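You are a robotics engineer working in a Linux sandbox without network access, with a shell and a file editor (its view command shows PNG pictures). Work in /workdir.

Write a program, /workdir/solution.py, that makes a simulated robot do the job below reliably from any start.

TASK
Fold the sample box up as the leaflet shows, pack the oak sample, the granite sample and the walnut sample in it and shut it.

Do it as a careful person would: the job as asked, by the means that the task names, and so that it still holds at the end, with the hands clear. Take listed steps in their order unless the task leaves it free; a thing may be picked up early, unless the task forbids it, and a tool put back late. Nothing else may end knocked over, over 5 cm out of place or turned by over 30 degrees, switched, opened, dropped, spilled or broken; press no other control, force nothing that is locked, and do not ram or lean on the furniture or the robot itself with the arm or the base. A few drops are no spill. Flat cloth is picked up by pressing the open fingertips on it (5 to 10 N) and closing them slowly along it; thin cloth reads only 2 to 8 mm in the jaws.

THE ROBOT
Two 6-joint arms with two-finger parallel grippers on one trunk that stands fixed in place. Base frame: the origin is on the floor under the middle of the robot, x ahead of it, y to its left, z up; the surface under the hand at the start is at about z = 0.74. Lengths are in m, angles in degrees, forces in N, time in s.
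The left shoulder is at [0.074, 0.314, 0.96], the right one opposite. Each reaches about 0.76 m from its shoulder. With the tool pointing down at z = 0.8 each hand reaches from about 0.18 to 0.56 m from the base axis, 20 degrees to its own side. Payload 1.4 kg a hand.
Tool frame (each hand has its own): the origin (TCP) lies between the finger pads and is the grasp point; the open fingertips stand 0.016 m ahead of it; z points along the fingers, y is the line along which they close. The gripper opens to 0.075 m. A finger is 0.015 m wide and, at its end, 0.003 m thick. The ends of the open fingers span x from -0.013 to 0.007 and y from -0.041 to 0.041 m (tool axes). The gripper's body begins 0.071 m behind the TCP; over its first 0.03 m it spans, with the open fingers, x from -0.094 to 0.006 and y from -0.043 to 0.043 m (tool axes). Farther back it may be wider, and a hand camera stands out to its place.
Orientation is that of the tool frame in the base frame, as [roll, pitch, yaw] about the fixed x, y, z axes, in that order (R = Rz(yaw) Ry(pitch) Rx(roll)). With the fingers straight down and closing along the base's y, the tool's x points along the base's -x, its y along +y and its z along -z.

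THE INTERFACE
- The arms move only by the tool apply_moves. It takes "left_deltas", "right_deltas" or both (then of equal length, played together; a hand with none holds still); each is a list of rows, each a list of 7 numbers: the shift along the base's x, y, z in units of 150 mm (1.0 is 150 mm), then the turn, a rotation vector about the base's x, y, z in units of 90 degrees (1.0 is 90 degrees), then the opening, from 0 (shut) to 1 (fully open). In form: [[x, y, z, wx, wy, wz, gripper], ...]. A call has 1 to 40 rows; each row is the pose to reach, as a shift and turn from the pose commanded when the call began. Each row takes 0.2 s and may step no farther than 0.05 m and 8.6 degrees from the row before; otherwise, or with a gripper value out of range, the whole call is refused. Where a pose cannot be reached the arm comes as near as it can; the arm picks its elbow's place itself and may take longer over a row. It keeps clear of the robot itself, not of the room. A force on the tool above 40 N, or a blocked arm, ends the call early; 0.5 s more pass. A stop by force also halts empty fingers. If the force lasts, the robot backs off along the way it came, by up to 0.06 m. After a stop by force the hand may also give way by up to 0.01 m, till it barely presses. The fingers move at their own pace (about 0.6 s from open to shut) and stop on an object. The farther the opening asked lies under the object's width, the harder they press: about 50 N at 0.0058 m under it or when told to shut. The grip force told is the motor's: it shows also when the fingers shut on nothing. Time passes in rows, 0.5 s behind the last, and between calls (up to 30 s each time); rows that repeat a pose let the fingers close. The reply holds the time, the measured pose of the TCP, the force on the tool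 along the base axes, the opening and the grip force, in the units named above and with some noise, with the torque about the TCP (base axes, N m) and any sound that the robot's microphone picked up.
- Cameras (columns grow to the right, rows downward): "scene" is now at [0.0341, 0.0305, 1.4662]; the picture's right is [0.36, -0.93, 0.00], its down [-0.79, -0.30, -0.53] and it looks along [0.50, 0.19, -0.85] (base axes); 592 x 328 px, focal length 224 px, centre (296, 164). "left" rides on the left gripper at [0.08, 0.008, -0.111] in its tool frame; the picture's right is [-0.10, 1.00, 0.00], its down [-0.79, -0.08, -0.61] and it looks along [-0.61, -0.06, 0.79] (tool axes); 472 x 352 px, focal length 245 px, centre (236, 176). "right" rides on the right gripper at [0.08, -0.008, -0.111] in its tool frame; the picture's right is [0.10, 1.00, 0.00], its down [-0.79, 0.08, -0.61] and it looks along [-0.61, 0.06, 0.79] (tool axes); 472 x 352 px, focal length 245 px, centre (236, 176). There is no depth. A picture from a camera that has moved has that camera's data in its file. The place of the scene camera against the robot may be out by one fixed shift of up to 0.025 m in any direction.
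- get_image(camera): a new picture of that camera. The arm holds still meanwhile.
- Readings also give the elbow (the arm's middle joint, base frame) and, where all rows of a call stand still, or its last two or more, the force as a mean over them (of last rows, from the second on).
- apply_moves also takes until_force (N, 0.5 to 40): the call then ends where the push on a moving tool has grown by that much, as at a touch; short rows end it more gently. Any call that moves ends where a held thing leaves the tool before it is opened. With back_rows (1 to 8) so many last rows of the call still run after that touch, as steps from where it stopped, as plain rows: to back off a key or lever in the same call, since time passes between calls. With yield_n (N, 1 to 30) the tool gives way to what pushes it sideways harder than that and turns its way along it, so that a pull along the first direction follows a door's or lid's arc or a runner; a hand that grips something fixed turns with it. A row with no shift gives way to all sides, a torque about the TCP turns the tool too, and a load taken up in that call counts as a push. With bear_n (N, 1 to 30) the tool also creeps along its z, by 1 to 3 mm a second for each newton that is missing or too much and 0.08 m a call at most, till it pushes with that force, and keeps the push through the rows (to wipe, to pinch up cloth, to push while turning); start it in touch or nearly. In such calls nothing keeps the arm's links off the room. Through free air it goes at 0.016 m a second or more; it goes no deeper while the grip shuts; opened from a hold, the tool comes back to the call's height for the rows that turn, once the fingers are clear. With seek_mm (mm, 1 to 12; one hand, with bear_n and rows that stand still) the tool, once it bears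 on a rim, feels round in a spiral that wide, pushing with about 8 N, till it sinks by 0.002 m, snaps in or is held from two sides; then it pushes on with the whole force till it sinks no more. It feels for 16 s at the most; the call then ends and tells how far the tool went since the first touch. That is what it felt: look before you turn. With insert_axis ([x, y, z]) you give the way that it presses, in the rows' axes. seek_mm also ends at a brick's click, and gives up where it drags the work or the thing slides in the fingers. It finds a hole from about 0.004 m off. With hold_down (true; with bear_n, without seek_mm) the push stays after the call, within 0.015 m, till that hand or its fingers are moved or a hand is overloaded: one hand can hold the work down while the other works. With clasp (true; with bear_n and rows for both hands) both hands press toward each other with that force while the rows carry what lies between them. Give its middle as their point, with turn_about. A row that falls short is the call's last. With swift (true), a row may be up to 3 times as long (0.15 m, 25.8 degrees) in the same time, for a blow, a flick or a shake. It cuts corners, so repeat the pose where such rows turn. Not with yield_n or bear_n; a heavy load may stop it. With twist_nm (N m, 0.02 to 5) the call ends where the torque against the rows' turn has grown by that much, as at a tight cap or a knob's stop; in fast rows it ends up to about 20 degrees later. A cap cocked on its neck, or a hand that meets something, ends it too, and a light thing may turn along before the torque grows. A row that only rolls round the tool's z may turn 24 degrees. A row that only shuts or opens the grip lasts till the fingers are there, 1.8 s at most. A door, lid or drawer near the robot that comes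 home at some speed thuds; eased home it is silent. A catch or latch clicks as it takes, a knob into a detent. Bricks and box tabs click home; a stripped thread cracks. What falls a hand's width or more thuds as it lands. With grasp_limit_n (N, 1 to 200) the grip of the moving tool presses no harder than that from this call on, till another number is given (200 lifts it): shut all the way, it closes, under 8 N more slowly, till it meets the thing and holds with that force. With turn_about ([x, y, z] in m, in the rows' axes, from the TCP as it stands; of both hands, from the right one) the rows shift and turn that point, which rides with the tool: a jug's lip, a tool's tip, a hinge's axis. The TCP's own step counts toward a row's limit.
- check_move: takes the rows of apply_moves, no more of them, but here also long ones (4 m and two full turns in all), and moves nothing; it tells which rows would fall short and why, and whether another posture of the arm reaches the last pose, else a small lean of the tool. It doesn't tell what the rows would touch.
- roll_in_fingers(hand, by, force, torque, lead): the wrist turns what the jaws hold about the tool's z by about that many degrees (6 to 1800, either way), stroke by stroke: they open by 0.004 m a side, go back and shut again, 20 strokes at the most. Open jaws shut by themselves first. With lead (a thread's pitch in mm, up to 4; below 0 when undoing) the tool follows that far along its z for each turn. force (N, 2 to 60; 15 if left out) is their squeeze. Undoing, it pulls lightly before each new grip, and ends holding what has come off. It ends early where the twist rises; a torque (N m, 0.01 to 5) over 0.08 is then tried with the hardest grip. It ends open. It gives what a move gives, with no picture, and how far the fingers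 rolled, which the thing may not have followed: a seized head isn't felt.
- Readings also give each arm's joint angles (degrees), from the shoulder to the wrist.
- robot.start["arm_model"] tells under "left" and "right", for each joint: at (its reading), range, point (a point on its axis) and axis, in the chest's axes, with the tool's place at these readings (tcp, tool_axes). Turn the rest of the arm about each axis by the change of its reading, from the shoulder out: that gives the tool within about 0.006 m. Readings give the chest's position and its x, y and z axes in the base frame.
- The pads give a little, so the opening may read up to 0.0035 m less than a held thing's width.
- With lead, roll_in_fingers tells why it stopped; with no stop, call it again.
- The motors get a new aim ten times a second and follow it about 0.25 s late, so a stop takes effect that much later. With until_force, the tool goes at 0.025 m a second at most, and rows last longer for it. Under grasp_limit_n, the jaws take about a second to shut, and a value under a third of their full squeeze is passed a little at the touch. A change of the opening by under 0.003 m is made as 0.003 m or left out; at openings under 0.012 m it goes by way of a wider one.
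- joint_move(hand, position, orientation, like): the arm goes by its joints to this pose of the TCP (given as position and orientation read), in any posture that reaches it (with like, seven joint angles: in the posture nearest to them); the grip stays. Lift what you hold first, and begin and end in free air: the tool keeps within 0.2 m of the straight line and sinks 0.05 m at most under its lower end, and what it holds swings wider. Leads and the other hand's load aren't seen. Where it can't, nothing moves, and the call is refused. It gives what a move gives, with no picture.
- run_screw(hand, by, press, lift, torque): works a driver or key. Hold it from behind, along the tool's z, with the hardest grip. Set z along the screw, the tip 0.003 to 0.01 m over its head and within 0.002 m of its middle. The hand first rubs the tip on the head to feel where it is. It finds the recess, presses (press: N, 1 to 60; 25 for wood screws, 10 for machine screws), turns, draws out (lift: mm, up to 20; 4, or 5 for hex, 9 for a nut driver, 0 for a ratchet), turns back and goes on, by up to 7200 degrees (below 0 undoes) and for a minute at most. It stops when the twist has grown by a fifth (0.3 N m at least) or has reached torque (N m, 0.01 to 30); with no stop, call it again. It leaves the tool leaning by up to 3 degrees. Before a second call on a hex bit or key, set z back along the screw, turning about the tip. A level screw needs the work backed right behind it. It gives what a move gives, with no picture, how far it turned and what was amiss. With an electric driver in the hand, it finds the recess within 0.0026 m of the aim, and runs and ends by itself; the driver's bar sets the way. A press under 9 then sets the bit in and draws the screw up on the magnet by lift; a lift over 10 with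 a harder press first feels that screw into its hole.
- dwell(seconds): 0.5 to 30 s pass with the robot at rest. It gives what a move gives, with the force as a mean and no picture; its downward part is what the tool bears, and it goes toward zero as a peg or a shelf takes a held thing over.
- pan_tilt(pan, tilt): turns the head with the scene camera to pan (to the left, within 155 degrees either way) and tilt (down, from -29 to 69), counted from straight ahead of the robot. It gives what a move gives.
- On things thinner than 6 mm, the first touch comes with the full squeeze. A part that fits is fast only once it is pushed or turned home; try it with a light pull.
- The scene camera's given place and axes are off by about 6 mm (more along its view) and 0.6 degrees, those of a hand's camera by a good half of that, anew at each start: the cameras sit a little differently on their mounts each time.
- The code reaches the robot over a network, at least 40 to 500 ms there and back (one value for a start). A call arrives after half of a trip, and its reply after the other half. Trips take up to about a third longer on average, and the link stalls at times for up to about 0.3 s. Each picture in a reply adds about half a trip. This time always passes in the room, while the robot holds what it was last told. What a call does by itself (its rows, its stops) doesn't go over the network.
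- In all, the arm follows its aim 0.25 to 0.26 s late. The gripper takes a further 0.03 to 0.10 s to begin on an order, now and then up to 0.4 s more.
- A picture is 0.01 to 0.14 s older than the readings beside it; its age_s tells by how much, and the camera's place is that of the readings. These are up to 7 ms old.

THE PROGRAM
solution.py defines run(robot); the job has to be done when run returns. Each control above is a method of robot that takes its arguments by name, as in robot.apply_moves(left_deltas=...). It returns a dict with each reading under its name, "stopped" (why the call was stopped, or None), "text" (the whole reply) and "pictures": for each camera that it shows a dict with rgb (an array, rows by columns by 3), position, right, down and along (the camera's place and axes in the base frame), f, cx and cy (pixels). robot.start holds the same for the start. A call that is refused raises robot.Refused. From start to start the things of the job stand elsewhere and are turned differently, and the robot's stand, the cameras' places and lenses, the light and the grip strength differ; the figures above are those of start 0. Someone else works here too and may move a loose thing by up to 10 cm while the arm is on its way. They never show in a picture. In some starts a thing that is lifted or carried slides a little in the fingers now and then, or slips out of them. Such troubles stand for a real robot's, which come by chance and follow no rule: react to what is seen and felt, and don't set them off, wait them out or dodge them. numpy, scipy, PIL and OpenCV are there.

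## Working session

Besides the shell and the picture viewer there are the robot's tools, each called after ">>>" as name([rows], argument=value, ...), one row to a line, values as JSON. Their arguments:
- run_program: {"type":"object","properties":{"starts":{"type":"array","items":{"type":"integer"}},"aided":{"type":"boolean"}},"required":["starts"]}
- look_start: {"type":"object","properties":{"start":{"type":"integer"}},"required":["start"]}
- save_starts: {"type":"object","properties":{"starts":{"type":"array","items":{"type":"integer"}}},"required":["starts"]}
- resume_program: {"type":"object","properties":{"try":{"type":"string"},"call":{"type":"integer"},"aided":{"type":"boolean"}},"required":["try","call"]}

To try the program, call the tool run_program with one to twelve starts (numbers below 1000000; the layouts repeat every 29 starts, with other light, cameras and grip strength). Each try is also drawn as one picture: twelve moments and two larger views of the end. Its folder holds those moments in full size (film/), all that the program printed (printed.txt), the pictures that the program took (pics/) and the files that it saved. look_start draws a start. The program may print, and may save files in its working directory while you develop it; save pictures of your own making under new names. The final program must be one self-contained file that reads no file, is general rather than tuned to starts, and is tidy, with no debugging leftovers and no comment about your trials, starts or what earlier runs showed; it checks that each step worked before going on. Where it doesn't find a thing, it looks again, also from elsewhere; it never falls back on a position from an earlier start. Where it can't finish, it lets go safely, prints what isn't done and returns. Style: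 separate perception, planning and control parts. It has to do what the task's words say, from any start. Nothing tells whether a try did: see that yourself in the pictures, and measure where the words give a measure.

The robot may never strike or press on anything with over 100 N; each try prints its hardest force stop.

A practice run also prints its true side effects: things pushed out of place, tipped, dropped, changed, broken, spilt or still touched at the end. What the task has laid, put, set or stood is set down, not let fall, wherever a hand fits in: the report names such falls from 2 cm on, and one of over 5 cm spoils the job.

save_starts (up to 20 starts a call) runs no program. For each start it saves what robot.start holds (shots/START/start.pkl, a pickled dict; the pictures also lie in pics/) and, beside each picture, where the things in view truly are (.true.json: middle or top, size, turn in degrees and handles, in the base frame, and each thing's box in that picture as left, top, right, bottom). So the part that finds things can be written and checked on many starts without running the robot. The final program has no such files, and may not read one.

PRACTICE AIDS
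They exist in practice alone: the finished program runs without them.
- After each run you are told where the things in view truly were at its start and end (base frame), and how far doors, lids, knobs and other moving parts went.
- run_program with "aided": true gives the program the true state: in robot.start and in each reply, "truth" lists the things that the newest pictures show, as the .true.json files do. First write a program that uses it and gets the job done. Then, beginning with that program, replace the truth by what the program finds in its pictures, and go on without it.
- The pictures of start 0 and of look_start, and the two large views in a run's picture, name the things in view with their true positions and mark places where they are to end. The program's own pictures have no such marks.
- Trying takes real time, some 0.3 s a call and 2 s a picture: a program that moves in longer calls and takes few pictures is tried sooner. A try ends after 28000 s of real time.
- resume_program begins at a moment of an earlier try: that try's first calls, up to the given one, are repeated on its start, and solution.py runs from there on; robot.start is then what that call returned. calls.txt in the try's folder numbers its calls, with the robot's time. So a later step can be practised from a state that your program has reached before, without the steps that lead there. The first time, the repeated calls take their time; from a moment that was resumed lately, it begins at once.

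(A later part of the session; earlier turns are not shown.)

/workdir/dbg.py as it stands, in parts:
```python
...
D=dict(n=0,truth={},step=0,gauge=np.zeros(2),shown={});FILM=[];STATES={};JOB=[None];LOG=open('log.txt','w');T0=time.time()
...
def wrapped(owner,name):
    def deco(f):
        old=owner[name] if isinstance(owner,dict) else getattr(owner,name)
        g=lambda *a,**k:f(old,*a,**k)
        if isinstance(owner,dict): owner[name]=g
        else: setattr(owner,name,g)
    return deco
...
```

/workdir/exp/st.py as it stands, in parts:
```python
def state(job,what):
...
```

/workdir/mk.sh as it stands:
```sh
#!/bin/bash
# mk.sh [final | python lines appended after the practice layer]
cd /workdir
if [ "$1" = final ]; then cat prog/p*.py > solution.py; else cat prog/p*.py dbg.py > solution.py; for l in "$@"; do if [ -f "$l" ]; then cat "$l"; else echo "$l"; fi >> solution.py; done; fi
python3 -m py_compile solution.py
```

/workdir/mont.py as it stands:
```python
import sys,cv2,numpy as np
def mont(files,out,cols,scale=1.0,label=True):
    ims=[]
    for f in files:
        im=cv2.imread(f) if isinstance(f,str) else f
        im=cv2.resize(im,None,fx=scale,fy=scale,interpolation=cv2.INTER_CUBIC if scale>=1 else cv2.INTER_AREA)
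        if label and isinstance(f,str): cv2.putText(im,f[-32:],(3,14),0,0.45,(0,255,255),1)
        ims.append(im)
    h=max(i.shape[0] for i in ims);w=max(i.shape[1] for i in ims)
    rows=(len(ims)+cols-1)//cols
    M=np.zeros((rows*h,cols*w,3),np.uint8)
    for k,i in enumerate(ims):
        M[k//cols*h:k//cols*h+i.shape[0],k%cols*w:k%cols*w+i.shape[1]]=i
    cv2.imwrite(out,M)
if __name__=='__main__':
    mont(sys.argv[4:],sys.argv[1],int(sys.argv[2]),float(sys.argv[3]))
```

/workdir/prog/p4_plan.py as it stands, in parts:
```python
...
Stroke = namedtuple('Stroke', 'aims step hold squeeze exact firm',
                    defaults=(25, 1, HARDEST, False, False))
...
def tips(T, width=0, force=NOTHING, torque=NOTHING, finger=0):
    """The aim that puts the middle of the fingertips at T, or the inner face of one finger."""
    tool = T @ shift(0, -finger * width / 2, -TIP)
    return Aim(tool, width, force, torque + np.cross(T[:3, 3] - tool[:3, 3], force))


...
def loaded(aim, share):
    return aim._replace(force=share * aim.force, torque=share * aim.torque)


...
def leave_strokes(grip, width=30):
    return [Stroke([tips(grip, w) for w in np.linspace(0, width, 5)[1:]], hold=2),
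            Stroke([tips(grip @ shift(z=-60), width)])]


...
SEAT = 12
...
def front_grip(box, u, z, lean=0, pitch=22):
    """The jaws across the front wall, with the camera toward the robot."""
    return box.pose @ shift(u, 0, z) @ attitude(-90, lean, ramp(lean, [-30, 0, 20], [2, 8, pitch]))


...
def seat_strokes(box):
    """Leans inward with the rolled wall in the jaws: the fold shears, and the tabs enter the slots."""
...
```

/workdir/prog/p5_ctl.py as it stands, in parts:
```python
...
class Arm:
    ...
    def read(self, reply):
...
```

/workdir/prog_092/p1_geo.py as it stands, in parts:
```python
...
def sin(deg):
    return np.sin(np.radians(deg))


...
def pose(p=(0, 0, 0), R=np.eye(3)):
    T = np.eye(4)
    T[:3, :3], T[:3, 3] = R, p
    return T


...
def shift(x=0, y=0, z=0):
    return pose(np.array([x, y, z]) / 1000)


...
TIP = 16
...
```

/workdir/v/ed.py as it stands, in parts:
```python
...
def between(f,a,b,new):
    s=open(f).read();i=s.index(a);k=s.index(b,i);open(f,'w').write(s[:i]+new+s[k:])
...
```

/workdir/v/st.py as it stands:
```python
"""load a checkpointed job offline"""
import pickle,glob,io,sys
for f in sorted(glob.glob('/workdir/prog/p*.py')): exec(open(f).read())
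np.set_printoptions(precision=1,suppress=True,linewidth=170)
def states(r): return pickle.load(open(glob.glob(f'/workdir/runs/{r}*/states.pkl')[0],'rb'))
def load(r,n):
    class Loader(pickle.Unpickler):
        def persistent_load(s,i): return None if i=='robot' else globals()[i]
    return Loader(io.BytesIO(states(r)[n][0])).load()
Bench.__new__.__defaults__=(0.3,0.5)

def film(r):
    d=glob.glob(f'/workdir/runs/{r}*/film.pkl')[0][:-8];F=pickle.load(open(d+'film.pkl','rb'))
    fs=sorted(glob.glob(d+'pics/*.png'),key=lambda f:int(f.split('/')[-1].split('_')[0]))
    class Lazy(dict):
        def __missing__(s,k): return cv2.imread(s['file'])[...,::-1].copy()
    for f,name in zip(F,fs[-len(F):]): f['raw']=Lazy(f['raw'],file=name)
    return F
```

```bash
cd /workdir; cat prog/p1_geo.py; sed -n 305,326p prog/p4_plan.py; cat exp/st.py exp/x5.py exp/x7.py
```

```text
"""Fold the sample box as its leaflet shows, pack the three samples in it and shut it.

Poses are 4 x 4 matrices in metres. Numbers written out are in millimetres, degrees and newtons.
The file has five parts: models, perception, planning, control and the job.
"""
import copy
import itertools
import re
from collections import namedtuple

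import cv2
import numpy as np
from scipy.ndimage import map_coordinates
from scipy.optimize import least_squares
from scipy.spatial.transform import Rotation

X, Y, Z = np.eye(3)
TABLE = 0.74


class Trouble(Exception):
    """A step cannot be done."""


# ---------------------------------------------------------------------------------------------
# Models: poses, the box, the samples, the hand and the arm
# ---------------------------------------------------------------------------------------------

def unit(v):
    return np.asarray(v, float) / np.linalg.norm(v)


def sin(deg):
    return np.sin(np.radians(deg))


def cos(deg):
    return np.cos(np.radians(deg))


def wrap(deg):
    return (deg + 180) % 360 - 180


def heading(v):
    return np.degrees(np.arctan2(v[1], v[0]))


def spin(vector):
    return cv2.Rodrigues(np.asarray(vector, float))[0]


def unspin(R):
    return Rotation.from_matrix(R[:3, :3]).as_rotvec()


def pose(p=(0, 0, 0), R=np.eye(3)):
    T = np.eye(4)
    T[:3, :3], T[:3, 3] = R, p
    return T


def from_axes(p, axes):
    return pose(p, Rotation.from_matrix(np.array(axes).T).as_matrix())


def shift(x=0, y=0, z=0):
    return pose(np.array([x, y, z]) / 1000)


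def turn(axis, deg, about=(0, 0, 0)):
    R, centre = spin(unit(axis) * np.radians(deg)), np.array(about) / 1000
    return pose(centre - R @ centre, R)


def nudge(x):
    """A small change of pose: three shifts and three turns."""
    return pose(np.asarray(x[:3]) / 1000, spin(np.radians(x[3:])))


def offset(T):
    return np.r_[T[:3, 3] * 1000, np.degrees(unspin(T))]


def inverse(T):
    return pose(-T[:3, :3].T @ T[:3, 3], T[:3, :3].T)


def apply(T, points):
    return np.asarray(points) @ T[:3, :3].T + T[:3, 3]


def blend(A, B, s):
    R = spin(s * unspin(B[:3, :3] @ A[:3, :3].T)) @ A[:3, :3]
    return pose(A[:3, 3] + s * (B[:3, 3] - A[:3, 3]), R)


def apart(A, B):
    """Distance and angle between two poses."""
    angle = np.degrees(np.linalg.norm(unspin(A[:3, :3] @ B[:3, :3].T)))
    return 1000 * np.linalg.norm(A[:3, 3] - B[:3, 3]), angle


def up(T, height):
    return shift(z=height) @ T


def on_table(x, y, yaw=0, z=TABLE):
    return pose([x, y, z]) @ turn(Z, yaw)


# The box frame lies on the table under the middle of the floor: x from the front wall to the
# back wall, y toward side +1. Outlines are those of the flat blank. The floor and the back wall
# both turn about the crease between them, so that either of the two may lie on the table.
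Panel = namedtuple('Panel', 'parent about axis outline')
Box = namedtuple('Box', 'pose angles')
CARD = 3
WALL = 49
BACK_CREASE = (76.5, 0, 1.5)


def make_panels():
    def mirrored(*half):
        return list(half) + [(x, -y) for x, y in half[::-1]]

    panels = {
        'floor': Panel(None, BACK_CREASE, Y, mirrored((-76.5, 101.5), (76.5, 101.5))),
        'front': Panel('floor', (-76.5, 0, 1.5), Y, mirrored((-125.6, 101), (-76.5, 101))),
        'top': Panel('front', (-125.6, 0, 1.5), Y, mirrored((-132.4, 98.5), (-125.6, 98.5))),
        'inner': Panel('top', (-132.4, 0, 1.5), Y, mirrored((-180.3, 96), (-132.4, 98.5))),
        'back': Panel(None, BACK_CREASE, -Y, mirrored((76.5, 100.5), (125.4, 100.5))),
        'lid': Panel('back', (125.4, 0, 1.5), -Y, mirrored((125.4, 97), (269.5, 97))),
        'tuck': Panel('lid', (269.5, 0, 1.5), -Y, mirrored((269.5, 91), (310, 79.5)))}
    for s in (1, -1):
        def sided(*points):
            return [(x, s * y) for x, y in points][::s]

        panels['side', s] = Panel('floor', (0, s * 101.5, 1.5), s * X, sided(
            (-73.2, 150.5), (73.2, 150.5), (73.2, 101.5), (-73.2, 101.5)))
        panels['front ear', s] = Panel(('side', s), (-73.2, 0, 1.5), Y, sided(
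            (-133, 103), (-133, 139.5), (-114, 148.7), (-73.2, 148.7), (-73.2, 103)))
        panels['back ear', s] = Panel(('side', s), (73.2, 0, 1.5), -Y, sided(
            (73.2, 148), (111, 148), (130, 138.5), (130, 103), (73.2, 103)))
        panels['wing', s] = Panel('lid', (0, s * 97, 1.5), s * X, sided(
            (131, 97), (137, 111), (149, 123), (173, 137.3), (246, 137.3), (263, 97)))
    return panels


def lineage(name):
    return [] if name is None else [name] + lineage(PANELS[name].parent)


PANELS = make_panels()
NAMES = list(PANELS)
MOVES_WITH = np.array([[hinge in lineage(name) for hinge in NAMES] for name in NAMES])
OUTLINES = [np.c_[p.outline, [CARD / 2] * len(p.outline)] / 1000 for p in PANELS.values()]


def bent(box, angles):
    return Box(box.pose, {**box.angles, **angles})


def frames(box):
    """For each panel, the pose that takes its points from the flat blank to where they are."""
    out = {None: box.pose}
    for name, p in PANELS.items():
        out[name] = out[p.parent] @ turn(p.axis, box.angles.get(name, 0), p.about)
    return np.array([out[name] for name in NAMES])


def frame(box, name):
    return frames(box)[NAMES.index(name)]


def corners(box):
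    return [apply(T, outline) for T, outline in zip(frames(box), OUTLINES)]


# A sample's frame lies under its middle, with x along its length.
Sample = namedtuple('Sample', 'pose score')
MATERIAL = {'oak': 'wood', 'granite': 'stone', 'walnut': 'wood'}
SAMPLE_SIZE = np.array([75, 50, 19])
SAMPLE_CORNERS = SAMPLE_SIZE / 1000 * list(itertools.product((-0.5, 0.5), (-0.5, 0.5), (0, 1)))
BOARD = 9

DOWN = pose(R=np.diag([-1., 1, -1]))
TIP = 16
OPEN = 75
FINGER_ENDS = np.array([[5.4, 39.2, TIP], [5.4, -39.2, TIP]]) / 1000
# Outer corners of the camera and of the gripper's body, in the tool frame.
BULK = np.array([(x, s * y, z) for s in (1, -1) for x, y, z in
                 ((97, 29, -98), (111, 29, -116), (12, 55, -71), (-94, 55, -71))]) / 1000
# The room that a sample in the jaws may take up.
LOAD = np.array(list(itertools.product((-42, 52), (-25, 25), (-25, 40)))) / 1000


def hand_hulls(T, width):
    """Convex pieces that cover the fingers and the gripper's body."""
    slices = [(TIP, -5, 3), (0, -20, 6), (-52, -66, 22), (-72, -84, 22)]
    parts = [[(x, s * (width / 2 + y), z) for z, back, thick in piece for x in (7, back)
              for y in (0, thick)] for s in (1, -1) for piece in (slices[:2], slices[1:])]
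    parts.append(list(itertools.product((-94, 12), (-62, 62), (-69, -100))))
    return [apply(T, np.array(part) / 1000) for part in parts]


def link_hulls(T, joints):
    """Convex pieces that cover the links and the hand's camera."""
    cube = np.array(list(itertools.product((-0.04, 0.04), repeat=3)))
    ends = [*joints[1:5], apply(T, [-0.044, 0, -0.1]), apply(T, [0.07, 0, -0.13])]
    return [np.r_[a + cube, b + cube] for a, b in zip(ends, ends[1:])]


JOINTS = [0, 1, 3, 4, 5, 6]


class Chain:
    """Kinematics of one arm, in the base frame; joint angles are in radians."""

    def __init__(self, model, chest):
        self.at = np.radians(model['at'])[JOINTS]
        self.range = np.radians(model['range'])[JOINTS]
        self.point = apply(chest, np.array(model['point'])[JOINTS])
        self.axis = np.array([chest[:3, :3] @ unit(a) for a in np.array(model['axis'])[JOINTS]])
        self.tool = chest @ from_axes(model['tcp'], model['tool_axes'])

    def corrected(self, x):
        """The same arm with offsets x[:6] in its joints and x[6:12] in its stand."""
        stand = pose(self.point[0]) @ nudge(x[6:12]) @ pose(-self.point[0])
        chain = copy.copy(self)
        chain.at = self.at - np.radians(x[:6])
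        chain.point = apply(stand, self.point)
        chain.axis = self.axis @ stand[:3, :3].T
        chain.tool = stand @ self.tool
        return chain

    def forward(self, q):
        """The tool's pose, its Jacobian and the places of the joints."""
        R, t, points, axes = np.eye(3), np.zeros(3), np.empty((6, 3)), np.empty((6, 3))
        for i in range(6):
            points[i], axes[i] = R @ self.point[i] + t, R @ self.axis[i]
            Ri = spin(self.axis[i] * (q[i] - self.at[i]))
            t, R = t + R @ (self.point[i] - Ri @ self.point[i]), R @ Ri
        T = pose(t, R) @ self.tool
        return T, np.r_[np.cross(axes, T[:3, 3] - points).T, axes.T], points

    def solve(self, T, q, room=0.0):
        """Joint angles near q for the pose T, so far from their stops, and whether they reach it."""
        weight, limits = np.array([1, 1, 1, 0.2, 0.2, 0.2]), self.range + [room, -room]
        for _ in range(40):
            q = np.clip(q, *limits.T)
            now, J, _ = self.forward(q)
            miss = weight * np.r_[T[:3, 3] - now[:3, 3], unspin(T[:3, :3] @ now[:3, :3].T)]
            if np.linalg.norm(miss) < 1e-4:
                break
            J = weight[:, None] * J
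            step = np.linalg.solve(J.T @ J + 1e-4 * np.eye(6), J.T @ miss)
            q = q + step * 0.35 / max(np.abs(step).max(), 0.35)
        return np.clip(q, *limits.T), np.linalg.norm(miss) < 0.002

    def search(self, T, q, room=0.0):
        """As solve, but also from other postures."""
        facing = heading(T[:3, 3] - 0.2 * T[:3, 2] - self.point[0])
        postures = ([20, 80, 70, 90, 0], [50, 60, 10, 90, 0], [20, 100, 40, 50, -60],
                    [20, 100, 40, 130, 60])
        for seed in [q] + [np.radians([facing, *rest]) for rest in postures]:
            q, reached = self.solve(T, seed, room)
            if reached:
                break
        return q, reached

    def bearing(self, T):
        return heading(T[:3, 3] - self.point[0])

    def inward(self, T):
        """The level direction from a pose to the shoulder."""
        return unit((self.point[0] - T[:3, 3]) * [1, 1, 0])

    def spans(self, T):
        """A quick test of whether the wrist is near enough to the shoulder."""
        wrist = apply(T, [-0.044, 0, -0.24]) - self.point[0]
        return np.hypot(np.hypot(*wrist[:2]) - 0.02, wrist[2] - 0.041) < 0.506

    def follows(self, poses, q, room=0.05):
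        """Whether the arm can go through these poses without changing its posture."""
        if not all(self.spans(T) for T in poses):
            return False
        q, reached = self.search(poses[0], q, room)
        for T in poses[1:]:
            if reached:
                q, reached = self.solve(T, q, room)
        return reached


    """One finger sweeps the ear inward and pinches it against its side wall.

    At first the finger slides toward the crease, so that its push does not turn the box.
    """
    end, s = 1 if name[0] == 'back ear' else -1, name[1]
    start, wall = box.angles.get(name, 0), frame(box, ('side', s))
    crease = wall @ from_axes(np.array([end * 73.2, s * 127, 1.5]) / 1000,
                              [-end * X, np.cross(-s * Y, -end * X), -s * Y])
    finger = np.sign(crease[:3, 1] @ wall[:3, 2])

    def at(angle, tilt, clear=7, share=1):
        radius = ramp(angle, [0, 70, 110], [52, 38, 42])
        along = -radius * cos(angle) - 1.5 * sin(angle)
        inward = radius * sin(angle) - 1.5 * cos(angle) - ramp(angle, [60, 95], [6, 0])
        across = cos(angle) * ramp(clear, [0, 3], [angle < 90, 1])
        drag = ramp(angle - start, [0, 20, 70, 100], [0, 1.2, 1, 0])
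        force = share * 0.026 * max(angle - start + 10, 0) * (
            sin(angle) * crease[:3, 0] + across * wall[:3, 2])
        force += share * drag * (cos(angle) * crease[:3, 0] - sin(angle) * wall[:3, 2])
        T = tilted(chain, crease @ shift(along - ramp(angle, [0, 70], [0, 7]), finger * inward), tilt)
        return tips(T, max(inward + 1.5 + clear, 4), force, finger=finger)

def state(job,what):
    rig,a=job.rig,job.right;K=('front wall','wall top','inner wall')
    for k in K: D['truth'].pop('sample box '+k,None)
    rig.picture()
    if any('sample box '+k not in D['truth'] for k in K): rig.picture(a)
    v=[D['truth'].get('sample box '+k,{}).get('now',np.nan) for k in K];c=np.cumsum(v);L=np.array([49.1,6.8,50.6])
    t=D['truth'].get('sample box',{})
    say(what,'FR %.1f TO %.1f IN %.1f'%tuple(v),'tab %.2f %.2f'%(-76.5-L@cos(c),1.5+L@sin(c)),f"t{t.get('tilt')}",f'w {a.width:.1f}',place(a)[2:].split(' w')[0],loud=True)
    return v
def stepwise(job,plan,name=''):
    rig,a=job.rig,job.right
    for i,st in enumerate(plan):
        for j,aim in enumerate(st.aims):
            rig.move({a:[aim]},st.step,max(st.hold,2) if j==len(st.aims)-1 else 2,st.squeeze);state(job,f'{name}{i}.{j}')
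        if st.exact: rig.insist(a);state(job,f'{name}{i} ins')
_run=run
def run(robot):
    global RETRY
    RETRY=robot.start['clock']==0
    _run(robot)
import os
def ticket(name):
    for i in range(99):
        try: os.close(os.open(f'/workdir/v/tick_{name}_{i}',os.O_CREAT|os.O_EXCL));return i
        except FileExistsError: pass
def report(job,what):
    job.rig.picture();t=D['truth'];n=[k for k in t if 'shirt' in k]
    say(what,'shirt',[(np.round(np.array(t[k]['centre'])*1000),t[k].get('yaw')) for k in n],'box',np.round(np.array(t['sample box']['centre'])*1000),t['sample box']['yaw'],f'{time.time()-T0:.0f}s',loud=True)
def closeup(job,point):
    for bearing in (75,30):
        def plans():
            for slant,d in itertools.product((66,58,50,40),(170,210)):
                cam=pose(point)@turn(Z,bearing)@shift(-d*sin(slant),0,d*cos(slant))@attitude(pitch=min(slant-22,40))
                T=cam@pose(-CAMERA)
                if tip_height(Aim(T,0))>40: yield [Stroke([Aim(T,OPEN)])]
                else: yield [Stroke([Aim(up(T,40-tip_height(Aim(T,0))),OPEN)])]
        try: job.view(job.right,plans())
        except Trouble as e: say('no view',e)
def go(job,arm,plans):
    plan=job.rig.choose(arm,plans,100);job.rig.travel(arm,plan[0].aims[0],100);arm.trim();job.rig.perform(arm,plan)
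def shirt_test(job,v):
    point=under_shirt(job.box,job.bench);report(job,f'variant {v} {point}');closeup(job,point)
    def edge_push(by):
        a=job.box.pose@shift(-150,104,0)@attitude(0);b=shift(y=-by-6)@a
        go(job,job.right,[[Stroke([tips(up(a,50)),tips(up(a,8))]),Stroke([tips(a,0,-3*Z)],5,2),Stroke([tips(b,0,-3*Z-1*Y)],5,2),Stroke([tips(b),tips(up(b,50))])]])
        job.look();report(job,'edge pushed');closeup(job,point)
    if v==0:
        a=job.box.pose@shift(-30,0,3)@attitude(90);b=shift(y=-35)@a
        go(job,job.right,[[Stroke([tips(up(a,50),50),tips(up(a,8),50)]),Stroke([tips(a,50,-12*Z)],5,2),Stroke([tips(b,50,-12*Z-6*Y)],5,2),Stroke([tips(b,50),tips(up(b,50),50)])]])
        job.look();report(job,'pressed and drawn');closeup(job,point)
        edge_push(35)
    else:
        job.park(job.right)
        def plans():
            for pitch in (10,20,0,30):
                T=on_table(point[0]+0.02,point[1]+0.035)@shift(z=4)@attitude(-90,0,pitch)
                yield [Stroke([tips(up(T,70),60),tips(up(T,30),60)]),Stroke([tips(T,60,-7*Z)],8,2),Stroke([tips(T,w,-7*Z) for w in np.linspace(60,0,10)],8,4),Stroke([tips(up(T,45),0)],8,2)]
        go(job,job.left,plans());report(job,'shirt lifted');closeup(job,point);job.park(job.right)
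        T=shift(y=30,z=-30)@job.left.last.aim.T
        job.rig.perform(job.left,[Stroke([Aim(T,0)],8,2),Stroke([Aim(T,50)],8,3),Stroke([Aim(up(T,60),50)])]);job.park(job.left)
        job.look();report(job,'shirt set aside');closeup(job,point)
        edge_push(35)
    raise Late()
_far=Job.fold_far_side
def fold_far_side(job):
    if under_shirt(job.box,job.bench) is not None and job.bench.shirt>0.04: shirt_test(job,ticket('a'))
    _far(job)
Job.fold_far_side=fold_far_side
Job.pin_shirt=lambda job:say('under',under_shirt(job.box,job.bench),loud=under_shirt(job.box,job.bench) is not None)
```

```bash
cd /workdir; grep -n "Bench\|def under_shirt" prog/p2_see.py; sed -n '/^Bench/,$p' prog/p2_see.py; cat v/ed.py; ls runs | tail -20; tail -30 runs/097*/log.txt
```

```text
70:Bench = namedtuple('Bench', 'front right shirt shirt_front shirt_back')
102:    return Bench(xs[front], ys[right], shirt, xs[near], xs[far])
105:def under_shirt(box, bench):
Bench = namedtuple('Bench', 'front right shirt shirt_front shirt_back')


def find_bench(picture):
    """Where the table's front and right edges lie, and the right, front and back of the shirt."""
    step = 0.004
    xs, ys = span(0.45, 0.4, step), span(-0.15, 0.65, step)
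    orange = picture.overhead((picture.red > 0.5) * picture.free, xs, ys, up(on_table(0, 0), 15)) > 0.5
    count, labels, stats, _ = cv2.connectedComponentsWithStats(orange.astype('u1'))
    if count < 2 or stats[1:, 4].max() * step ** 2 < 0.02:
        return None
    rows, columns = np.nonzero(labels == 1 + stats[1:, 4].argmax())
    shirt, (near, far) = ys[int(np.percentile(columns, 1))], np.percentile(rows, [1, 99]).astype(int)
    light, warm, free = (picture.overhead(image, xs, ys)
                         for image in (picture.light, picture.warm, picture.free))
    bare = (free > 0.99) & (warm < 0.2)

    def first_edge(axis, start, rows):
        """The first line of the grid below start along which bare table meets the dark."""
        def beside(image, by):
            return np.roll(image, -by, axis)[rows]

        known = beside(bare, 2) & (beside(free, -2) > 0.99)
        dark = (known & (beside(light, 2) - beside(light, -2) > 0.15)).sum(1 - axis)
        lines = np.nonzero((dark * step > 0.12) & (dark > 0.4 * known.sum(1 - axis)))[0]
        lines = lines[(lines < start) & (lines > 3)]
        return int(np.median(lines[lines > lines.max() - 5])) if len(lines) else None

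    front = first_edge(0, near + 3, slice(None))
    right = first_edge(1, np.searchsorted(ys, shirt - 0.3), slice(near, None))
    if front is None or right is None:
        return None
    return Bench(xs[front], ys[right], shirt, xs[near], xs[far])


def under_shirt(box, bench):
    """The point of the blank's rim that lies deepest under the shirt's edge, or None."""
    placed = frames(box)[RIM_PANEL]
    points = np.einsum('nij,nj->ni', placed[:, :3, :3], RIM_POINT) + placed[:, :3, 3]
    x, y, z = points.T
    under = (x > bench.shirt_front) & (x < bench.shirt_back) & (y > bench.shirt) & (z < TABLE + 0.01)
    return points[under][y[under].argmax()] if under.any() else None


# --- the box ---

def make_rim():
    """Points along the panels' edges: place, direction, panel and whether on its own crease."""
    def on_crease(ends, panel):
        return np.abs(np.cross(ends - panel.about, panel.axis)).max() < 0.2

    rows = []
    for i, (name, panel) in enumerate(PANELS.items()):
        points = OUTLINES[i] * 1000
        for ends in np.stack([points, np.roll(points, -1, 0)], 1):
            if not any(on_crease(ends, p) for p in PANELS.values() if p.parent == name):
                way = ends[1] - ends[0]
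                count = int(np.linalg.norm(way) // 5)
                rows += [[*(ends[0] + way * (k + 0.5) / count) / 1000, *unit(way), i,
                          on_crease(ends, panel)] for k in range(count)]
    rows = np.array(rows)
    return rows[:, :3] * [1, 1, 0], rows[:, 3:6], rows[:, 6].astype(int), rows[:, 7] > 0


RIM_POINT, RIM_WAY, RIM_PANEL, RIM_CREASE = make_rim()
ALL_PANELS = np.ones(len(NAMES), bool)
Edges = namedtuple('Edges', 'pixel normal point panel bare')
Fit = namedtuple('Fit', 'box cameras doubt found share')


def depths(placed, rays):
    """How far along each ray each panel lies; infinite where the ray misses it."""
    out = np.full((len(placed), len(rays)), np.inf)
    for i, T in enumerate(placed):
        origin, ways = -T[:3, 3] @ T[:3, :3], rays @ T[:3, :3]
        t = (CARD / 2000 - origin[2]) / np.where(np.abs(ways[:, 2]) < 1e-9, 1e-9, ways[:, 2])
        hit = (origin + t[:, None] * ways)[:, None] - OUTLINES[i]
        side = np.roll(OUTLINES[i], -1, 0) - OUTLINES[i]
        inside = (hit[..., 0] * side[:, 1] >= hit[..., 1] * side[:, 0]).all(1) & (t > 0)
        out[i, inside] = t[inside]
    return out


def visible_edges(picture, camera, box, panels):
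    """The rim points of the chosen panels that stand out against what lies behind them."""
    placed = inverse(camera) @ frames(box)
    folded = np.array([abs(box.angles.get(name, 0)) > 30 for name in NAMES])
    chosen = panels[RIM_PANEL] & (folded[RIM_PANEL] | ~RIM_CREASE)
    panel = RIM_PANEL[chosen]
    R = placed[panel, :3, :3]
    point = np.einsum('nij,nj->ni', R, RIM_POINT[chosen]) + placed[panel, :3, 3]
    way, face = np.einsum('nij,nj->ni', R, RIM_WAY[chosen]), R[:, :, 2]
    across = np.cross(point, way)
    across *= np.where((across * np.cross(face, way)).sum(1) < 0, -1, 1)[:, None]
    point = point + face * np.where((across * face).sum(1) > 0, 0.003, 0.0007)[:, None]
    normal = across[:, :2] / np.linalg.norm(across[:, :2], axis=1)[:, None]
    pixel = picture.pixels(point)
    ok = (point[:, 2] > 0.03) & (np.abs(pixel - picture.centre) < picture.centre - 5).all(1)
    ok &= read(picture.free, pixel) > 0.99
    pixel, normal, point, panel = pixel[ok], normal[ok], point[ok], panel[ok]
    before, behind = depths(placed, point), depths(placed, picture.rays(pixel + 4 * normal))
    before[panel, np.arange(len(panel))] = np.inf
    ok = (before.min(0) > 0.985) & (np.abs(behind - point[:, 2]).min(0) > 0.008)
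    return Edges(pixel[ok], normal[ok], point[ok], panel[ok], np.isinf(behind.min(0))[ok])


def contrast(picture, edges, steps):
    """How well an edge shows at so many pixels beside each point: 1 is just enough."""
    normal = edges.normal[:, None]
    at = edges.pixel[:, None] + steps[:, None] * normal
    inside, outside = at - 1.3 * normal, at + 1.3 * normal
    colour = (read(picture.brown, inside) - read(picture.brown, outside)) / 0.12
    shade = np.abs(read(picture.light, inside) - read(picture.light, outside)) / 0.1
    return np.where(edges.bare[:, None], colour, shade) * (read(picture.free, at) > 0.99)


def misses(picture, edges, reach):
    """How many pixels beside each point the edge is seen, and whether one is seen."""
    steps = np.arange(-reach - 0.5, reach + 0.6, 0.5)
    strength = contrast(picture, edges, steps)
    best = (np.minimum(strength, 4) * (1 - 0.4 * (steps / reach) ** 2)).argmax(1)
    best = np.clip(best, 1, len(steps) - 2)
    a, b, c = (strength[np.arange(len(best)), best + k] for k in (-1, 0, 1))
    fraction = np.clip(0.5 * (a - c) / np.minimum(a - 2 * b + c, -1e-6), -1.5, 1.5)
    return steps[best] + 0.5 * fraction, (b > 1) & (a > 0) & (c > 0)


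def fit_edges(pictures, box, loose, slack, reaches, panels=ALL_PANELS):
    """Fits the box's pose, its angles and the cameras to the edges seen.

    slack tells how far the pose may be out, loose the same for the angles that may be.
    """
    first_camera = 6 + len(NAMES)
    spread = np.r_[slack, [loose.get(name, 1e-3) for name in NAMES],
                   np.ravel([p.spread for p in pictures])]
    x = np.zeros(len(spread))

    def unpack():
        angles = {name: box.angles.get(name, 0) + d for name, d in zip(NAMES, x[6:])}
        cameras = [p.T @ nudge(d) for p, d in zip(pictures, x[first_camera:].reshape(-1, 6))]
        return Box(box.pose @ nudge(x[:6]), angles), cameras

    for reach in reaches:
        now, cameras = unpack()
        rows, wanted, trust, tried = [], [], [], 0
        for j, (picture, camera) in enumerate(zip(pictures, cameras)):
            placed, root = inverse(camera) @ frames(now), inverse(camera) @ now.pose
            edges = visible_edges(picture, camera, now, panels)
            miss, seen = misses(picture, edges, reach)
            P, n = edges.point, edges.normal
            g = np.c_[n, -(n * P[:, :2]).sum(1) / P[:, 2]] * picture.f / P[:, 2:]
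            J = np.zeros((len(P), len(x)))
            J[:, :3] = g @ root[:3, :3] / 1000
            J[:, 3:6] = np.radians(np.cross(P - root[:3, 3], g) @ root[:3, :3])
            for i, (T, panel) in enumerate(zip(placed, PANELS.values())):
                moment = np.cross(P - apply(T, np.array(panel.about) / 1000), g)
                J[:, 6 + i] = np.radians(moment @ T[:3, :3] @ panel.axis) * MOVES_WITH[edges.panel, i]
            column = first_camera + 6 * j
            J[:, column:column + 6] = -np.c_[g / 1000, np.radians(np.cross(P, g))]
            rows.append(J[seen])
            wanted.append(miss[seen])
            trust.append(np.where(edges.bare, 1, 0.4)[seen])
            tried += len(P)
        J, miss, trust = map(np.concatenate, (rows, wanted, trust))
        change = np.zeros(len(x))
        for _ in range(6):
            left = miss - J @ change
            weight = trust / (1 + (left / max(0.5, reach / 5)) ** 2) / max(0.7, reach / 2) ** 2
            H = J.T @ (weight[:, None] * J) + np.diag(spread ** -2.0)
            change = np.linalg.solve(H, J.T @ (weight * miss) - x / spread ** 2)
        x = x + change
    found = int((np.abs(left) < 1.2).sum())
    return Fit(*unpack(), np.linalg.inv(H), found, found / max(tried, 1))


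def match_outline(pictures, box, reach, yaws, unsure={}):
    """Slides and turns the box's silhouette over the table to where card is seen.

    unsure gives the range of angles that are not known; what these panels sweep is left out.
    """
    step, half = 0.004, 0.36
    x, y = box.pose[:2, 3]
    xs, ys = span(x, half + reach / 1000, step), span(y, half + reach / 1000, step)
    seen = [p.overhead(p.card(), xs, ys) for p in pictures]
    moved = MOVES_WITH[:, [name in unsure for name in NAMES]].any(1)
    firm = list(itertools.compress(corners(box), ~moved))
    swept = [points for name, (low, high) in unsure.items() for angle in np.linspace(low, high, 5)
             for points in itertools.compress(corners(bent(box, {name: angle})), moved)]
    size = 2 * round(half / step) + 1
    moves = (xs - x)[size // 2:-(size // 2)]
    cost = 2000 * (moves[:, None] ** 2 + moves ** 2)

    def shadow(polygons, turned, eye):
        image = np.zeros((size, size), 'u1')
        for points in polygons:
            rays = apply(turned, points) - eye
            ground = eye + rays * (TABLE - eye[2]) / np.minimum(rays[:, 2:], -0.02)
            cells = (ground[:, 1::-1] - [y, x]) / step + size // 2
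            cv2.fillConvexPoly(image, np.round(cells * 16).astype('i4'), 1, shift=4)
        return image

    best = (-np.inf, box.pose)
    for yaw in yaws:
        turned, score = box.pose @ turn(Z, yaw) @ inverse(box.pose), -cost
        for picture, card in zip(pictures, seen):
            eye = picture.T[:3, 3]
            inside = shadow(firm, turned, eye)
            fringe = cv2.dilate(inside, np.ones((9, 9))) > inside | shadow(swept, turned, eye)
            score = score + cv2.matchTemplate(card, inside.astype('f4') - fringe, cv2.TM_CCORR)
        i, j = np.unravel_index(score.argmax(), score.shape)
        if score[i, j] > best[0]:
            best = (score[i, j], pose([moves[i], moves[j], 0]) @ turned @ box.pose)
    return Box(best[1], box.angles)


def agreement(pictures, box, panels=ALL_PANELS):
    """How well the box agrees with the card seen, and the chosen panels with the edges."""
    outlines, score = corners(box), 0
    for picture in pictures:
        edges = visible_edges(picture, picture.T, box, panels)
        strength = contrast(picture, edges, np.arange(-1.5, 1.6, 0.75)).max(1, initial=0)
        score += (np.clip(strength, 0, 2) - 0.8).sum()
        covered = np.zeros_like(picture.light)
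        for outline in outlines:
            picture.cover(covered, outline, 1)
        score += (covered * picture.card()).sum() / 25
    return score


def refit_box(pictures, box, slack, reaches, unsure=(), panels=ALL_PANELS):
    """Fits the box, standing on the table, to the edges near where they are expected."""
    loose = {name: 1.5 for name in NAMES if abs(box.angles.get(name, 0)) > 8}
    loose.update(dict.fromkeys(unsure, 6))
    fit = fit_edges(pictures, box, loose, [slack, slack, 0.3, 0.1, 0.1, slack / 3], reaches, panels)
    level = on_table(*fit.box.pose[:2, 3], heading(fit.box.pose[:, 0]))
    return fit._replace(box=Box(level, fit.box.angles))


def track_box(pictures, box, unsure={}, reach=120):
    """Finds the box anew near where it was, and the unsure angles within their ranges."""
    firm = ~MOVES_WITH[:, [name in unsure for name in NAMES]].any(1)
    box = match_outline(pictures, box, reach, span(0, reach / 4, 3), unsure)
    box = match_outline(pictures, box, 12, span(0, 2, 1), unsure)
    box = refit_box(pictures, box, 6, (8, 5, 3), panels=firm).box
    for hinge, (low, high) in unsure.items():
        angles = np.arange(low, high + 1, 1.5 if hinge in ('floor', 'back', 'lid') else 3)
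        panels = MOVES_WITH[:, NAMES.index(hinge)]
        scores = [agreement(pictures, bent(box, {hinge: angle}), panels) for angle in angles]
        box = bent(box, {hinge: angles[np.argmax(scores)]})
    return refit_box(pictures, box, 6, (4, 3, 2, 2), unsure)


def best_fit(pictures, fits):
    def score(fit):
        settled = [copy.copy(picture) for picture in pictures]
        for picture, camera in zip(settled, fit.cameras):
            picture.T = camera
        return agreement(settled, fit.box)

    return max(fits, key=score)


def convincing(fit):
    return fit.found > 50 and fit.share > 0.5


def find_box(picture, angles, unsure={}):
    """Searches the whole table for the box."""
    box = Box(on_table(0.45, -0.2), angles)
    return match_outline([picture], box, 300, range(0, 360, 4), unsure)


# --- calibration ---

ARM_SPREAD = np.r_[0.7, 0.7, 1, 2.5, 2.5, 2.5, [5] * 3, [0.4] * 3, [3.5] * 3, [0.4] * 3]


def fit_camera(picture, box, reach):
    """Where a camera truly is, from its view of the box."""
    picture = copy.copy(picture)
    for slide, yaws in ((reach, span(0, 9, 3)), (12, span(0, 2, 1))):
        seen = match_outline([picture], box, slide, yaws)
        picture.T = box.pose @ inverse(seen.pose) @ picture.T
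    picture.spread = np.array([20] * 3 + [4] * 3)
    return fit_edges([picture], box, {}, [1e-3] * 6, (20, 12, 8, 5, 3, 2, 2))


def find_finger_ends(pictures):
    """The pixels of the two open fingertips, which stay put while the background changes."""
    image = np.exp(np.percentile([p.light for p in pictures], 70, axis=0)).astype('f4')
    half, zoom, ends = 20, 6, []
    for near in pictures[0].pixels(apply(inverse(pictures[0].mount), FINGER_ENDS)):
        window = np.array([[1 / zoom, 0, near[0] - half], [0, 1 / zoom, near[1] - half]])
        patch = cv2.warpAffine(image, window, (2 * half * zoom,) * 2,
                               flags=cv2.WARP_INVERSE_MAP | cv2.INTER_CUBIC)
        dark = patch < (np.median(patch[:6 * zoom]) + np.percentile(patch[-5 * zoom:], 15)) / 2
        labels = cv2.connectedComponents(dark.astype('u1'))[1]
        rows, columns = np.nonzero(labels == np.bincount(labels[-1], dark[-1]).argmax())
        end = columns[rows <= rows.min() + 2 * zoom].mean(), rows.min()
        ends.append(np.array(end) / zoom + near - half)
    return np.array(ends)


def calibrate_arm(chain, pictures, box, slack):
    """Offsets of the joints, the stand and the camera, from the hand's pictures of the box.

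    Returns them with the box as the corrected arm sees it, or None if the pictures disagree.
    """
    views = []
    for picture in pictures:
        fit = fit_camera(picture, box, 80)
        if convincing(fit):
            doubt = fit.doubt[-6:, -6:] + np.diag([0.7] * 3 + [0.15] * 3) ** 2
            views.append((picture, inverse(box.pose) @ fit.cameras[0],
                          np.linalg.cholesky(np.linalg.inv(doubt)).T))
    if len(views) < 5:
        return None
    ends, first = find_finger_ends(pictures), pictures[0]
    spread = np.r_[ARM_SPREAD, slack, slack, slack / 5]

    def placed(x):
        return box.pose @ nudge([x[18], x[19], 0, 0, 0, x[20]])

    def residuals(x):
        arm, mount = chain.corrected(x), nudge(x[12:18])
        cameras = [weight @ offset(inverse(arm.forward(p.q)[0] @ p.mount @ mount) @ placed(x) @ seen)
                   for p, seen, weight in views]
        fingers = first.pixels(apply(inverse(first.mount @ mount), FINGER_ENDS)) - ends
        return np.r_[np.ravel(cameras), fingers.ravel() / 0.4, x / spread]

    best = least_squares(residuals, np.zeros(21), loss='soft_l1', f_scale=2)
    errors = np.sqrt((best.fun[:6 * len(views)].reshape(-1, 6) ** 2).mean(1))
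    if (errors < 2.5).sum() < max(5, 0.7 * len(views)):
        return None
    return best.x[:18], Box(placed(best.x), box.angles)


def sub(f,a,b,n=1):
    s=open(f).read();assert s.count(a)>=1,(f,a);open(f,'w').write(s.replace(a,b) if n==0 else s.replace(a,b,n))
def between(f,a,b,new):
    s=open(f).read();i=s.index(a);k=s.index(b,i);open(f,'w').write(s[:i]+new+s[k:])
g,se,sa,pl,c,j=['/workdir/prog/'+n for n in ('p1_geo.py','p2_see.py','p3_samples.py','p4_plan.py','p5_ctl.py','p6_job.py')]
086_start124
086_start126
086_start130
086_start132
086_start145
086_start147
086_start152
086_start174
086_start175
087_start124
088_start124
089_start124
090_start124
091_start124
092_start124
093_start124
094_start124
095_start124
096_start124
097_start124
[313] STEP 4 rolling over the front wall 0s
[316]   hover 150 0.75 [-1.  -0.7  0.1]
[317]     r tip [-89  10  40] err [ 0  1 -1] [0 0 0] F [0 0 2] w75/75 
[318]     before r tip [-40   9  59] err [ 6 -2  3] [ 0 -1  0] F [-6  0 -1] w75/75
[319]     r tip [-44  10  55] err [ 2 -2  0] [0 0 0] F [-4 -2  1] w75/75 
[320]     before r tip [-61   6  26] err [ 2  2 -2] [1 0 0] F [0 2 4] w33/34
[320]     r tip [-61   6  26] err [ 2  2 -2] [1 0 0] F [0 2 4] w33/34 
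[321]     before r tip [-62  11   5] err [ 2 -1 -7] [0 0 0] F [-3 -5  0] w31/31
[321]     r tip [-62  11   5] err [ 2 -1 -7] [0 0 0] F [-3 -5  0] w31/31 
[322] says: stopped in row 4 (right hand): the held thing left the tool; the commanded pose is now the measured one
[323]     r tip [-73  12   6] err [ 1  0 -6] [0 0 0] F [0 3 1] w8/0 
[324] shut FR 90.0 TO 70.2 IN 109.9 tab -70.19 2.30 t0 w 8.5 tip [-73  12   6] err [ 1  0 -6] [0 0 0] F [0 3 1]
[326] lean0 FR 90.0 TO 70.2 IN 109.9 tab -70.19 2.30 t0 w 8.5 tip [-73  12   6] err [ 1  1 -6] [0 0 0] F [2 5 8]
[328] lean3 FR 90.4 TO 72.1 IN 108.1 tab -70.20 2.05 t0 w 8.7 tip [-73  12   6] err [ 1  0 -6] [ 0  0 -1] F [-2 -2 10]
[330] lean6 FR 90.5 TO 74.7 IN 105.6 tab -70.20 1.74 t0 w 9.4 tip [-74  12   6] err [ 1  1 -7] [ 0 -1 -1] F [-5 -2 10]
[332] lean9 FR 90.6 TO 75.5 IN 104.9 tab -70.27 1.64 t0 w 9.6 tip [-74  12   7] err [ 1  1 -6] [-1 -3 -1] F [-7 -2 14]
[334] lean12 FR 90.6 TO 77.9 IN 102.6 tab -70.29 1.36 t1 w 10.5 tip [-74  12   8] err [ 1  1 -5] [-1 -4 -1] F [-10   1  19]
[335] says: heard: click, click
[336] lean15 FR 90.6 TO 82.5 IN 98.1 tab -70.29 0.83 t0 w 12.3 tip [-75  12   6] err [ 1  1 -8] [-2 -6 -1] F [-10   4  21]
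[338] lean18 FR 90.6 TO 83.6 IN 97.0 tab -70.28 0.70 t0 w 14.6 tip [-75  12   6] err [ 1  1 -9] [-2 -6 -1] F [-13   5  26]
[339] says: stopped in row 3 (right hand): the force on the tool passed its limit at 40 N (the readings are from after the stop); the commanded pose is now the measured one
[340] TROUBLE stopped in row 3 (right hand): the force on the tool passed its limit at 40 N (the readings are from after the stop); the commanded pose is now the measured one ['roll:2353', 'move:1632', 'play:1609', 'recover:1628']
[340] GAVE UP in 4 stopped in row 3 (right hand): the force on the tool passed its limit at 40 N (the readings are from after the stop); the commanded pose is now the measured one
[340] {'check_move': [1, 0.5], 'apply_moves': [17, 53.4], 'get_image': [9, 5.5]}
```

```bash
cd /workdir; python3 - <<'P'
exec(open('/workdir/v/ed.py').read())
between(pl,'def seat_strokes','def seat_plans','''def seat_strokes(box):
    """Leans inward with the rolled wall in the jaws: the fold shears, and the tabs enter the slots."""
    def leaning(lean, share=1):
        aim = tips(front_grip(box, -68.6, SEAT, -lean), 9 + 25 * sin(lean), -(10 + 0.8 * lean) * Z,
                   min(lean / 6, 1) * box.pose[:3, 1], 1)
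        return loaded(aim._replace(width=0), share)

    back = [leaning(7 + 8 * share, share) for share in np.linspace(1, 0, 8)]
    return [Stroke([leaning(lean) for lean in np.linspace(0, 15, 11)], 3, 4), Stroke(back, 3),
            *leave_strokes(back[-1].T @ shift(z=TIP), 44)]


''')
P
cat > exp/x10.py <<'P'
@wrapped(Rig,'perform')
def _(old,s,arm,plan):
    for st in plan:
        old(s,arm,[st])
        if st.aims and D['step'] in (4,5) and st.step==3: state(JOB[0],'seat')
P
./mk.sh "STOP=6" exp/st.py exp/x10.py
```

```text
(no output)
```

>>> resume_program(try="086_start124", call=313, aided=true)

```text
start 124: the program ran to its end; ended at 715 s after 41 calls; force stops 0; side effects: none; picture: runs/098_start124/film.png
truly, at the start (base frame, m): sample box middle [0.413, -0.183, 0.741], turned -108.0 degrees; oak sample middle [0.532, 0.275, 0.758], turned -177.0 degrees; sample box inside top [0.414, -0.184, 0.743], turned -108.0 degrees; granite sample middle [0.538, 0.169, 0.758], turned -177.0 degrees; walnut sample middle [0.544, 0.064, 0.758], turned -177.0 degrees; orange work t-shirt middle [0.337, 0.173, 0.751], its own corners (two of the hem, then the upper outer ends) [[0.292, 0.33, 0.749], [0.384, 0.33, 0.75], [0.437, 0.228, 0.75], [0.236, 0.228, 0.75]], the middle of its top edge [0.337, 0.356, 0.742], 28% lying open; sample box wall top middle [0.29, -0.143, 0.741], turned to -0.0 degrees (shut 90.0, open 0.0); sample box front wall middle [0.316, -0.152, 0.741], turned to -0.0 degrees (shut 90.0, open 0.0); sample box inner wall middle [0.264, -0.135, 0.741], turned to -0.0 degrees (shut 90.0, open 0.0); sample box left front ear middle [0.354, -0.032, 0.741], turned to -0.0 degrees (shut 90.0, open 0.0); sample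 box left side middle [0.452, -0.063, 0.741], turned to 0.0 degrees (shut 90.0, open 0.0); sample box right front ear middle [0.276, -0.271, 0.741], turned to -0.0 degrees (shut 90.0, open 0.0); sample board middle [0.538, 0.169, 0.744], turned -177.0 degrees; sample box right side middle [0.374, -0.303, 0.741], turned to 0.0 degrees (shut 90.0, open 0.0); sample box back wall middle [0.509, -0.215, 0.741], turned to -0.0 degrees (shut 90.0, open 0.0); sample box left back ear middle [0.548, -0.095, 0.741], turned to 0.0 degrees (shut 90.0, open 0.0)
truly, at the end (base frame, m): sample box middle [0.387, -0.338, 0.742], turned 2.0 degrees; oak sample middle [0.532, 0.275, 0.758], turned -177.0 degrees; sample box inside top [0.387, -0.336, 0.743], turned 2.0 degrees; granite sample middle [0.538, 0.169, 0.758], turned -177.0 degrees; walnut sample middle [0.544, 0.064, 0.758], turned -177.0 degrees; sample box left front ear middle [0.317, -0.414, 0.766], turned to 89.6 degrees (shut 90.0, open 0.0); sample box wall top middle [0.389, -0.412, 0.791], turned to 89.5 degrees (shut 90.0, open 0.0); sample box left side middle [0.285, -0.342, 0.766], turned to 89.2 degrees (shut 90.0, open 0.0); sample box front wall middle [0.39, -0.415, 0.766], turned to 89.4 degrees (shut 90.0, open 0.0); sample box inner wall middle [0.389, -0.408, 0.767], turned to 89.7 degrees (shut 90.0, open 0.0); orange work t-shirt middle [0.337, 0.173, 0.751], its own corners (two of the hem, then the upper outer ends) [[0.292, 0.33, 0.749], [0.384, 0.33, 0.75], [0.437, 0.228, 0.75], [0.236, 0.228, 0.75]], the middle of its top edge [0.337, 0.356, 0.742], 28% lying open; sample box left back ear middle [0.275, -0.242, 0.766], turned to -12.2 degrees (shut 90.0, open 0.0); sample box right side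 middle [0.488, -0.334, 0.766], turned to 89.2 degrees (shut 90.0, open 0.0); sample box back wall middle [0.383, -0.237, 0.742], turned to 0.0 degrees (shut 90.0, open 0.0); sample box right back ear middle [0.49, -0.234, 0.766], turned to -10.1 degrees (shut 90.0, open 0.0); sample box left lid wing middle [0.264, -0.142, 0.742], turned to 0.1 degrees (shut 90.0, open 0.0)
truly, parts that move: sample box wall top turns from 90 (shut) to 0 (open) degrees: -0 at the start, -0.4 to 97.4 on the way, 89.5 at the end; sample box front wall turns from 90 (shut) to 0 (open) degrees: -0 at the start, -0 to 92.9 on the way, 89.4 at the end; sample box inner wall turns from 90 (shut) to 0 (open) degrees: -0 at the start, -0.5 to 110 on the way, 89.7 at the end; sample box left front ear turns from 90 (shut) to 0 (open) degrees: -0 at the start, -12.2 to 159.4 on the way, 89.6 at the end; sample box left side turns from 90 (shut) to 0 (open) degrees: 0 at the start, 0 to 98.4 on the way, 89.2 at the end; sample box right front ear turns from 90 (shut) to 0 (open) degrees: -0 at the start, -10.2 to 165.1 on the way, 89.6 at the end; sample box right side turns from 90 (shut) to 0 (open) degrees: 0 at the start, 0 to 91.2 on the way, 89.2 at the end; sample box back wall turns from 90 (shut) to 0 (open) degrees: -0 at the start, -0.3 to 3.4 on the way, 0 at the end
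[322] says: stopped in row 4 (right hand): the held thing left the tool; the commanded pose is now the measured one
[324] seat FR 90.0 TO 70.2 IN 110.0 tab -70.28 2.30 t0 w 8.5 tip [-72  12   7] err [ 2  0 -5] [0 0 0] F [2 4 2]
[325] says: heard: click, click
[326] seat FR 90.6 TO 81.7 IN 98.9 tab -70.31 0.92 t0 w 12.7 tip [-74  12   7] err [ 2  1 -7] [-1 -5 -1] F [-11   5  20]
[328] seat FR 90.5 TO 78.8 IN 101.7 tab -70.27 1.27 t3 w 8.8 tip [-73  11  15] err [ 2 -1  2] [ 0 -1 -1] F [ 0 -1 -1]
[354] DONE
4@313 5@336 654s
```

```bash
cd /workdir; tail -22 runs/098*/log.txt
```

```text
[327]     r tip [-73  11  15] err [ 2 -1  2] [ 0 -1 -1] F [ 0 -1 -1] w9/0 
[328] seat FR 90.5 TO 78.8 IN 101.7 tab -70.27 1.27 t3 w 8.8 tip [-73  11  15] err [ 2 -1  2] [ 0 -1 -1] F [ 0 -1 -1]
[329]     r tip [-74  10  15] err [ 2 -1  2] [ 0 -1  0] F [ 0  0 -1] w44/44 
[330]     r tip [-65  14  72] err [ 3 -4  0] [-1 -1  0] F [ 0  0 -2] w44/44 
[336]   track 372 0.71 0.3s
[336]   track 404 0.78 0.2s
[336]   track 362 0.71 0.3s
[336] look at 0.398 -0.349 91 off [-1.3 -1.3] -0.6 t0 FR 91/90 TO 90/78 IN 90/101 S+ 89/89 FE+ 87/90 S- 91/89
[336] STEP 5 locking the front wall 617s
[339]   hover 191 0.86 [-1.   1.4 -0.7]
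[340]     r tip [-73   4  55] err [0 2 1] [ 0  0 -1] F [0 0 2] w0/0 
[341]     r tip [-72   5  54] err [1 2 0] [ 0  0 -1] F [ 0 -1 10] w0/0 
[342]     r tip [-72   5  53] err [ 1  3 -1] [ 0  0 -1] F [ 2  1 17] w0/0 
[343]     r tip [-71   6  51] err [ 2  4 -3] [ 1 -1 -1] F [ 1  1 25] w0/0 
[344]     r tip [-70  10  47] err [ 3  7 -7] [ 2 -1 -1] F [-1 -3 31] w0/0 
[345]     r tip [-73   3  96] err [1 0 2] [ 0  0 -1] F [ 0  1 -2] w0/0 
[351]   track 372 0.73 0.3s
[351]   track 396 0.77 0.2s
[351]   track 361 0.71 0.3s
[351] look at 0.398 -0.349 91 off [-1.  -1.7] -0.7 t0 TO 90/90 IN 90/90
[354] DONE
[354] {'check_move': [6, 3.1], 'apply_moves': [26, 72.6], 'get_image': [9, 4.5]}
```

```bash
cd /workdir; grep -l "variant" runs/*/log.txt; grep -h "variant\|shirt \[\|under" runs/08[0-9]*/log.txt | cut -c1-220 | head -40; cat v/show.py
```

```text
runs/086_start145/log.txt
runs/086_start174/log.txt
[107] under [0.3 0.1 0.7] 933s
[63] under None
[211] under None
[104] under None
[286] under None
[80] under [0.3 0.  0.7]
[240] under None
[431] under None
[63] under None
[197] under None
[382] under None
[63] under None
[138] under None
[237] under None
[63] under [ 0.3 -0.1  0.7]
[63] under None
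[211] under None
[361] under None
[26] variant 0 [0.3 0.1 0.7] shirt [(array([387., 223., 751.]), None)] box [408. -82. 742.] -97.0 49s
[47] pressed and drawn shirt [(array([386., 208., 751.]), None)] box [ 408. -103.  742.] -97.0 222s
[68] edge pushed shirt [(array([382., 196., 751.]), None)] box [ 428. -107.  742.] -88.0 400s
[63] under None
[223] under None
[114] under [ 0.4 -0.   0.7]
[26] variant 1 [0.3 0.1 0.7] shirt [(array([387., 223., 751.]), None)] box [408. -82. 742.] -97.0 52s
[44] shirt lifted shirt [(array([384., 220., 756.]), None)] box [412. -82. 755.] -98.0 855s
[63] under None
[198] under None
[383] under None
"""show.py cols scale run:n,n,.. ...  -> v/a.png, with matched samples outlined"""
exec(open('/workdir/v/st.py').read())
sys.path.insert(0,'/workdir')
from mont import mont
ims=[]
for a in sys.argv[3:]:
    r,ns=a.split(':');F=film(r)
    for n in map(int,ns.split(',')):
        f=min(F,key=lambda f:abs(f['n']-n))
        i=(255*(f['raw']['rgb'][...,::-1]/255.)**0.7).astype('u1').copy();p=Picture(f['raw'],f['grey']);p.T=f['T']
        for s in f.get('samples',[]):
            for x,y in p.pixels(apply(inverse(p.T)@s[4],SAMPLE_CORNERS[1::2])): cv2.circle(i,(int(x),int(y)),2,(0,255,0),-1)
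        i=i[::-1,::-1].copy() if f['cam']!='scene' else cv2.resize(i[:,60:532],(472,352))
        cv2.putText(i,f"{r[-3:]}:{f['n']} {f['cam'][0]}",(3,14),0,0.5,(0,255,255),1);ims.append(i)
mont(ims,'/workdir/v/a.png',int(sys.argv[1]),float(sys.argv[2]))
```

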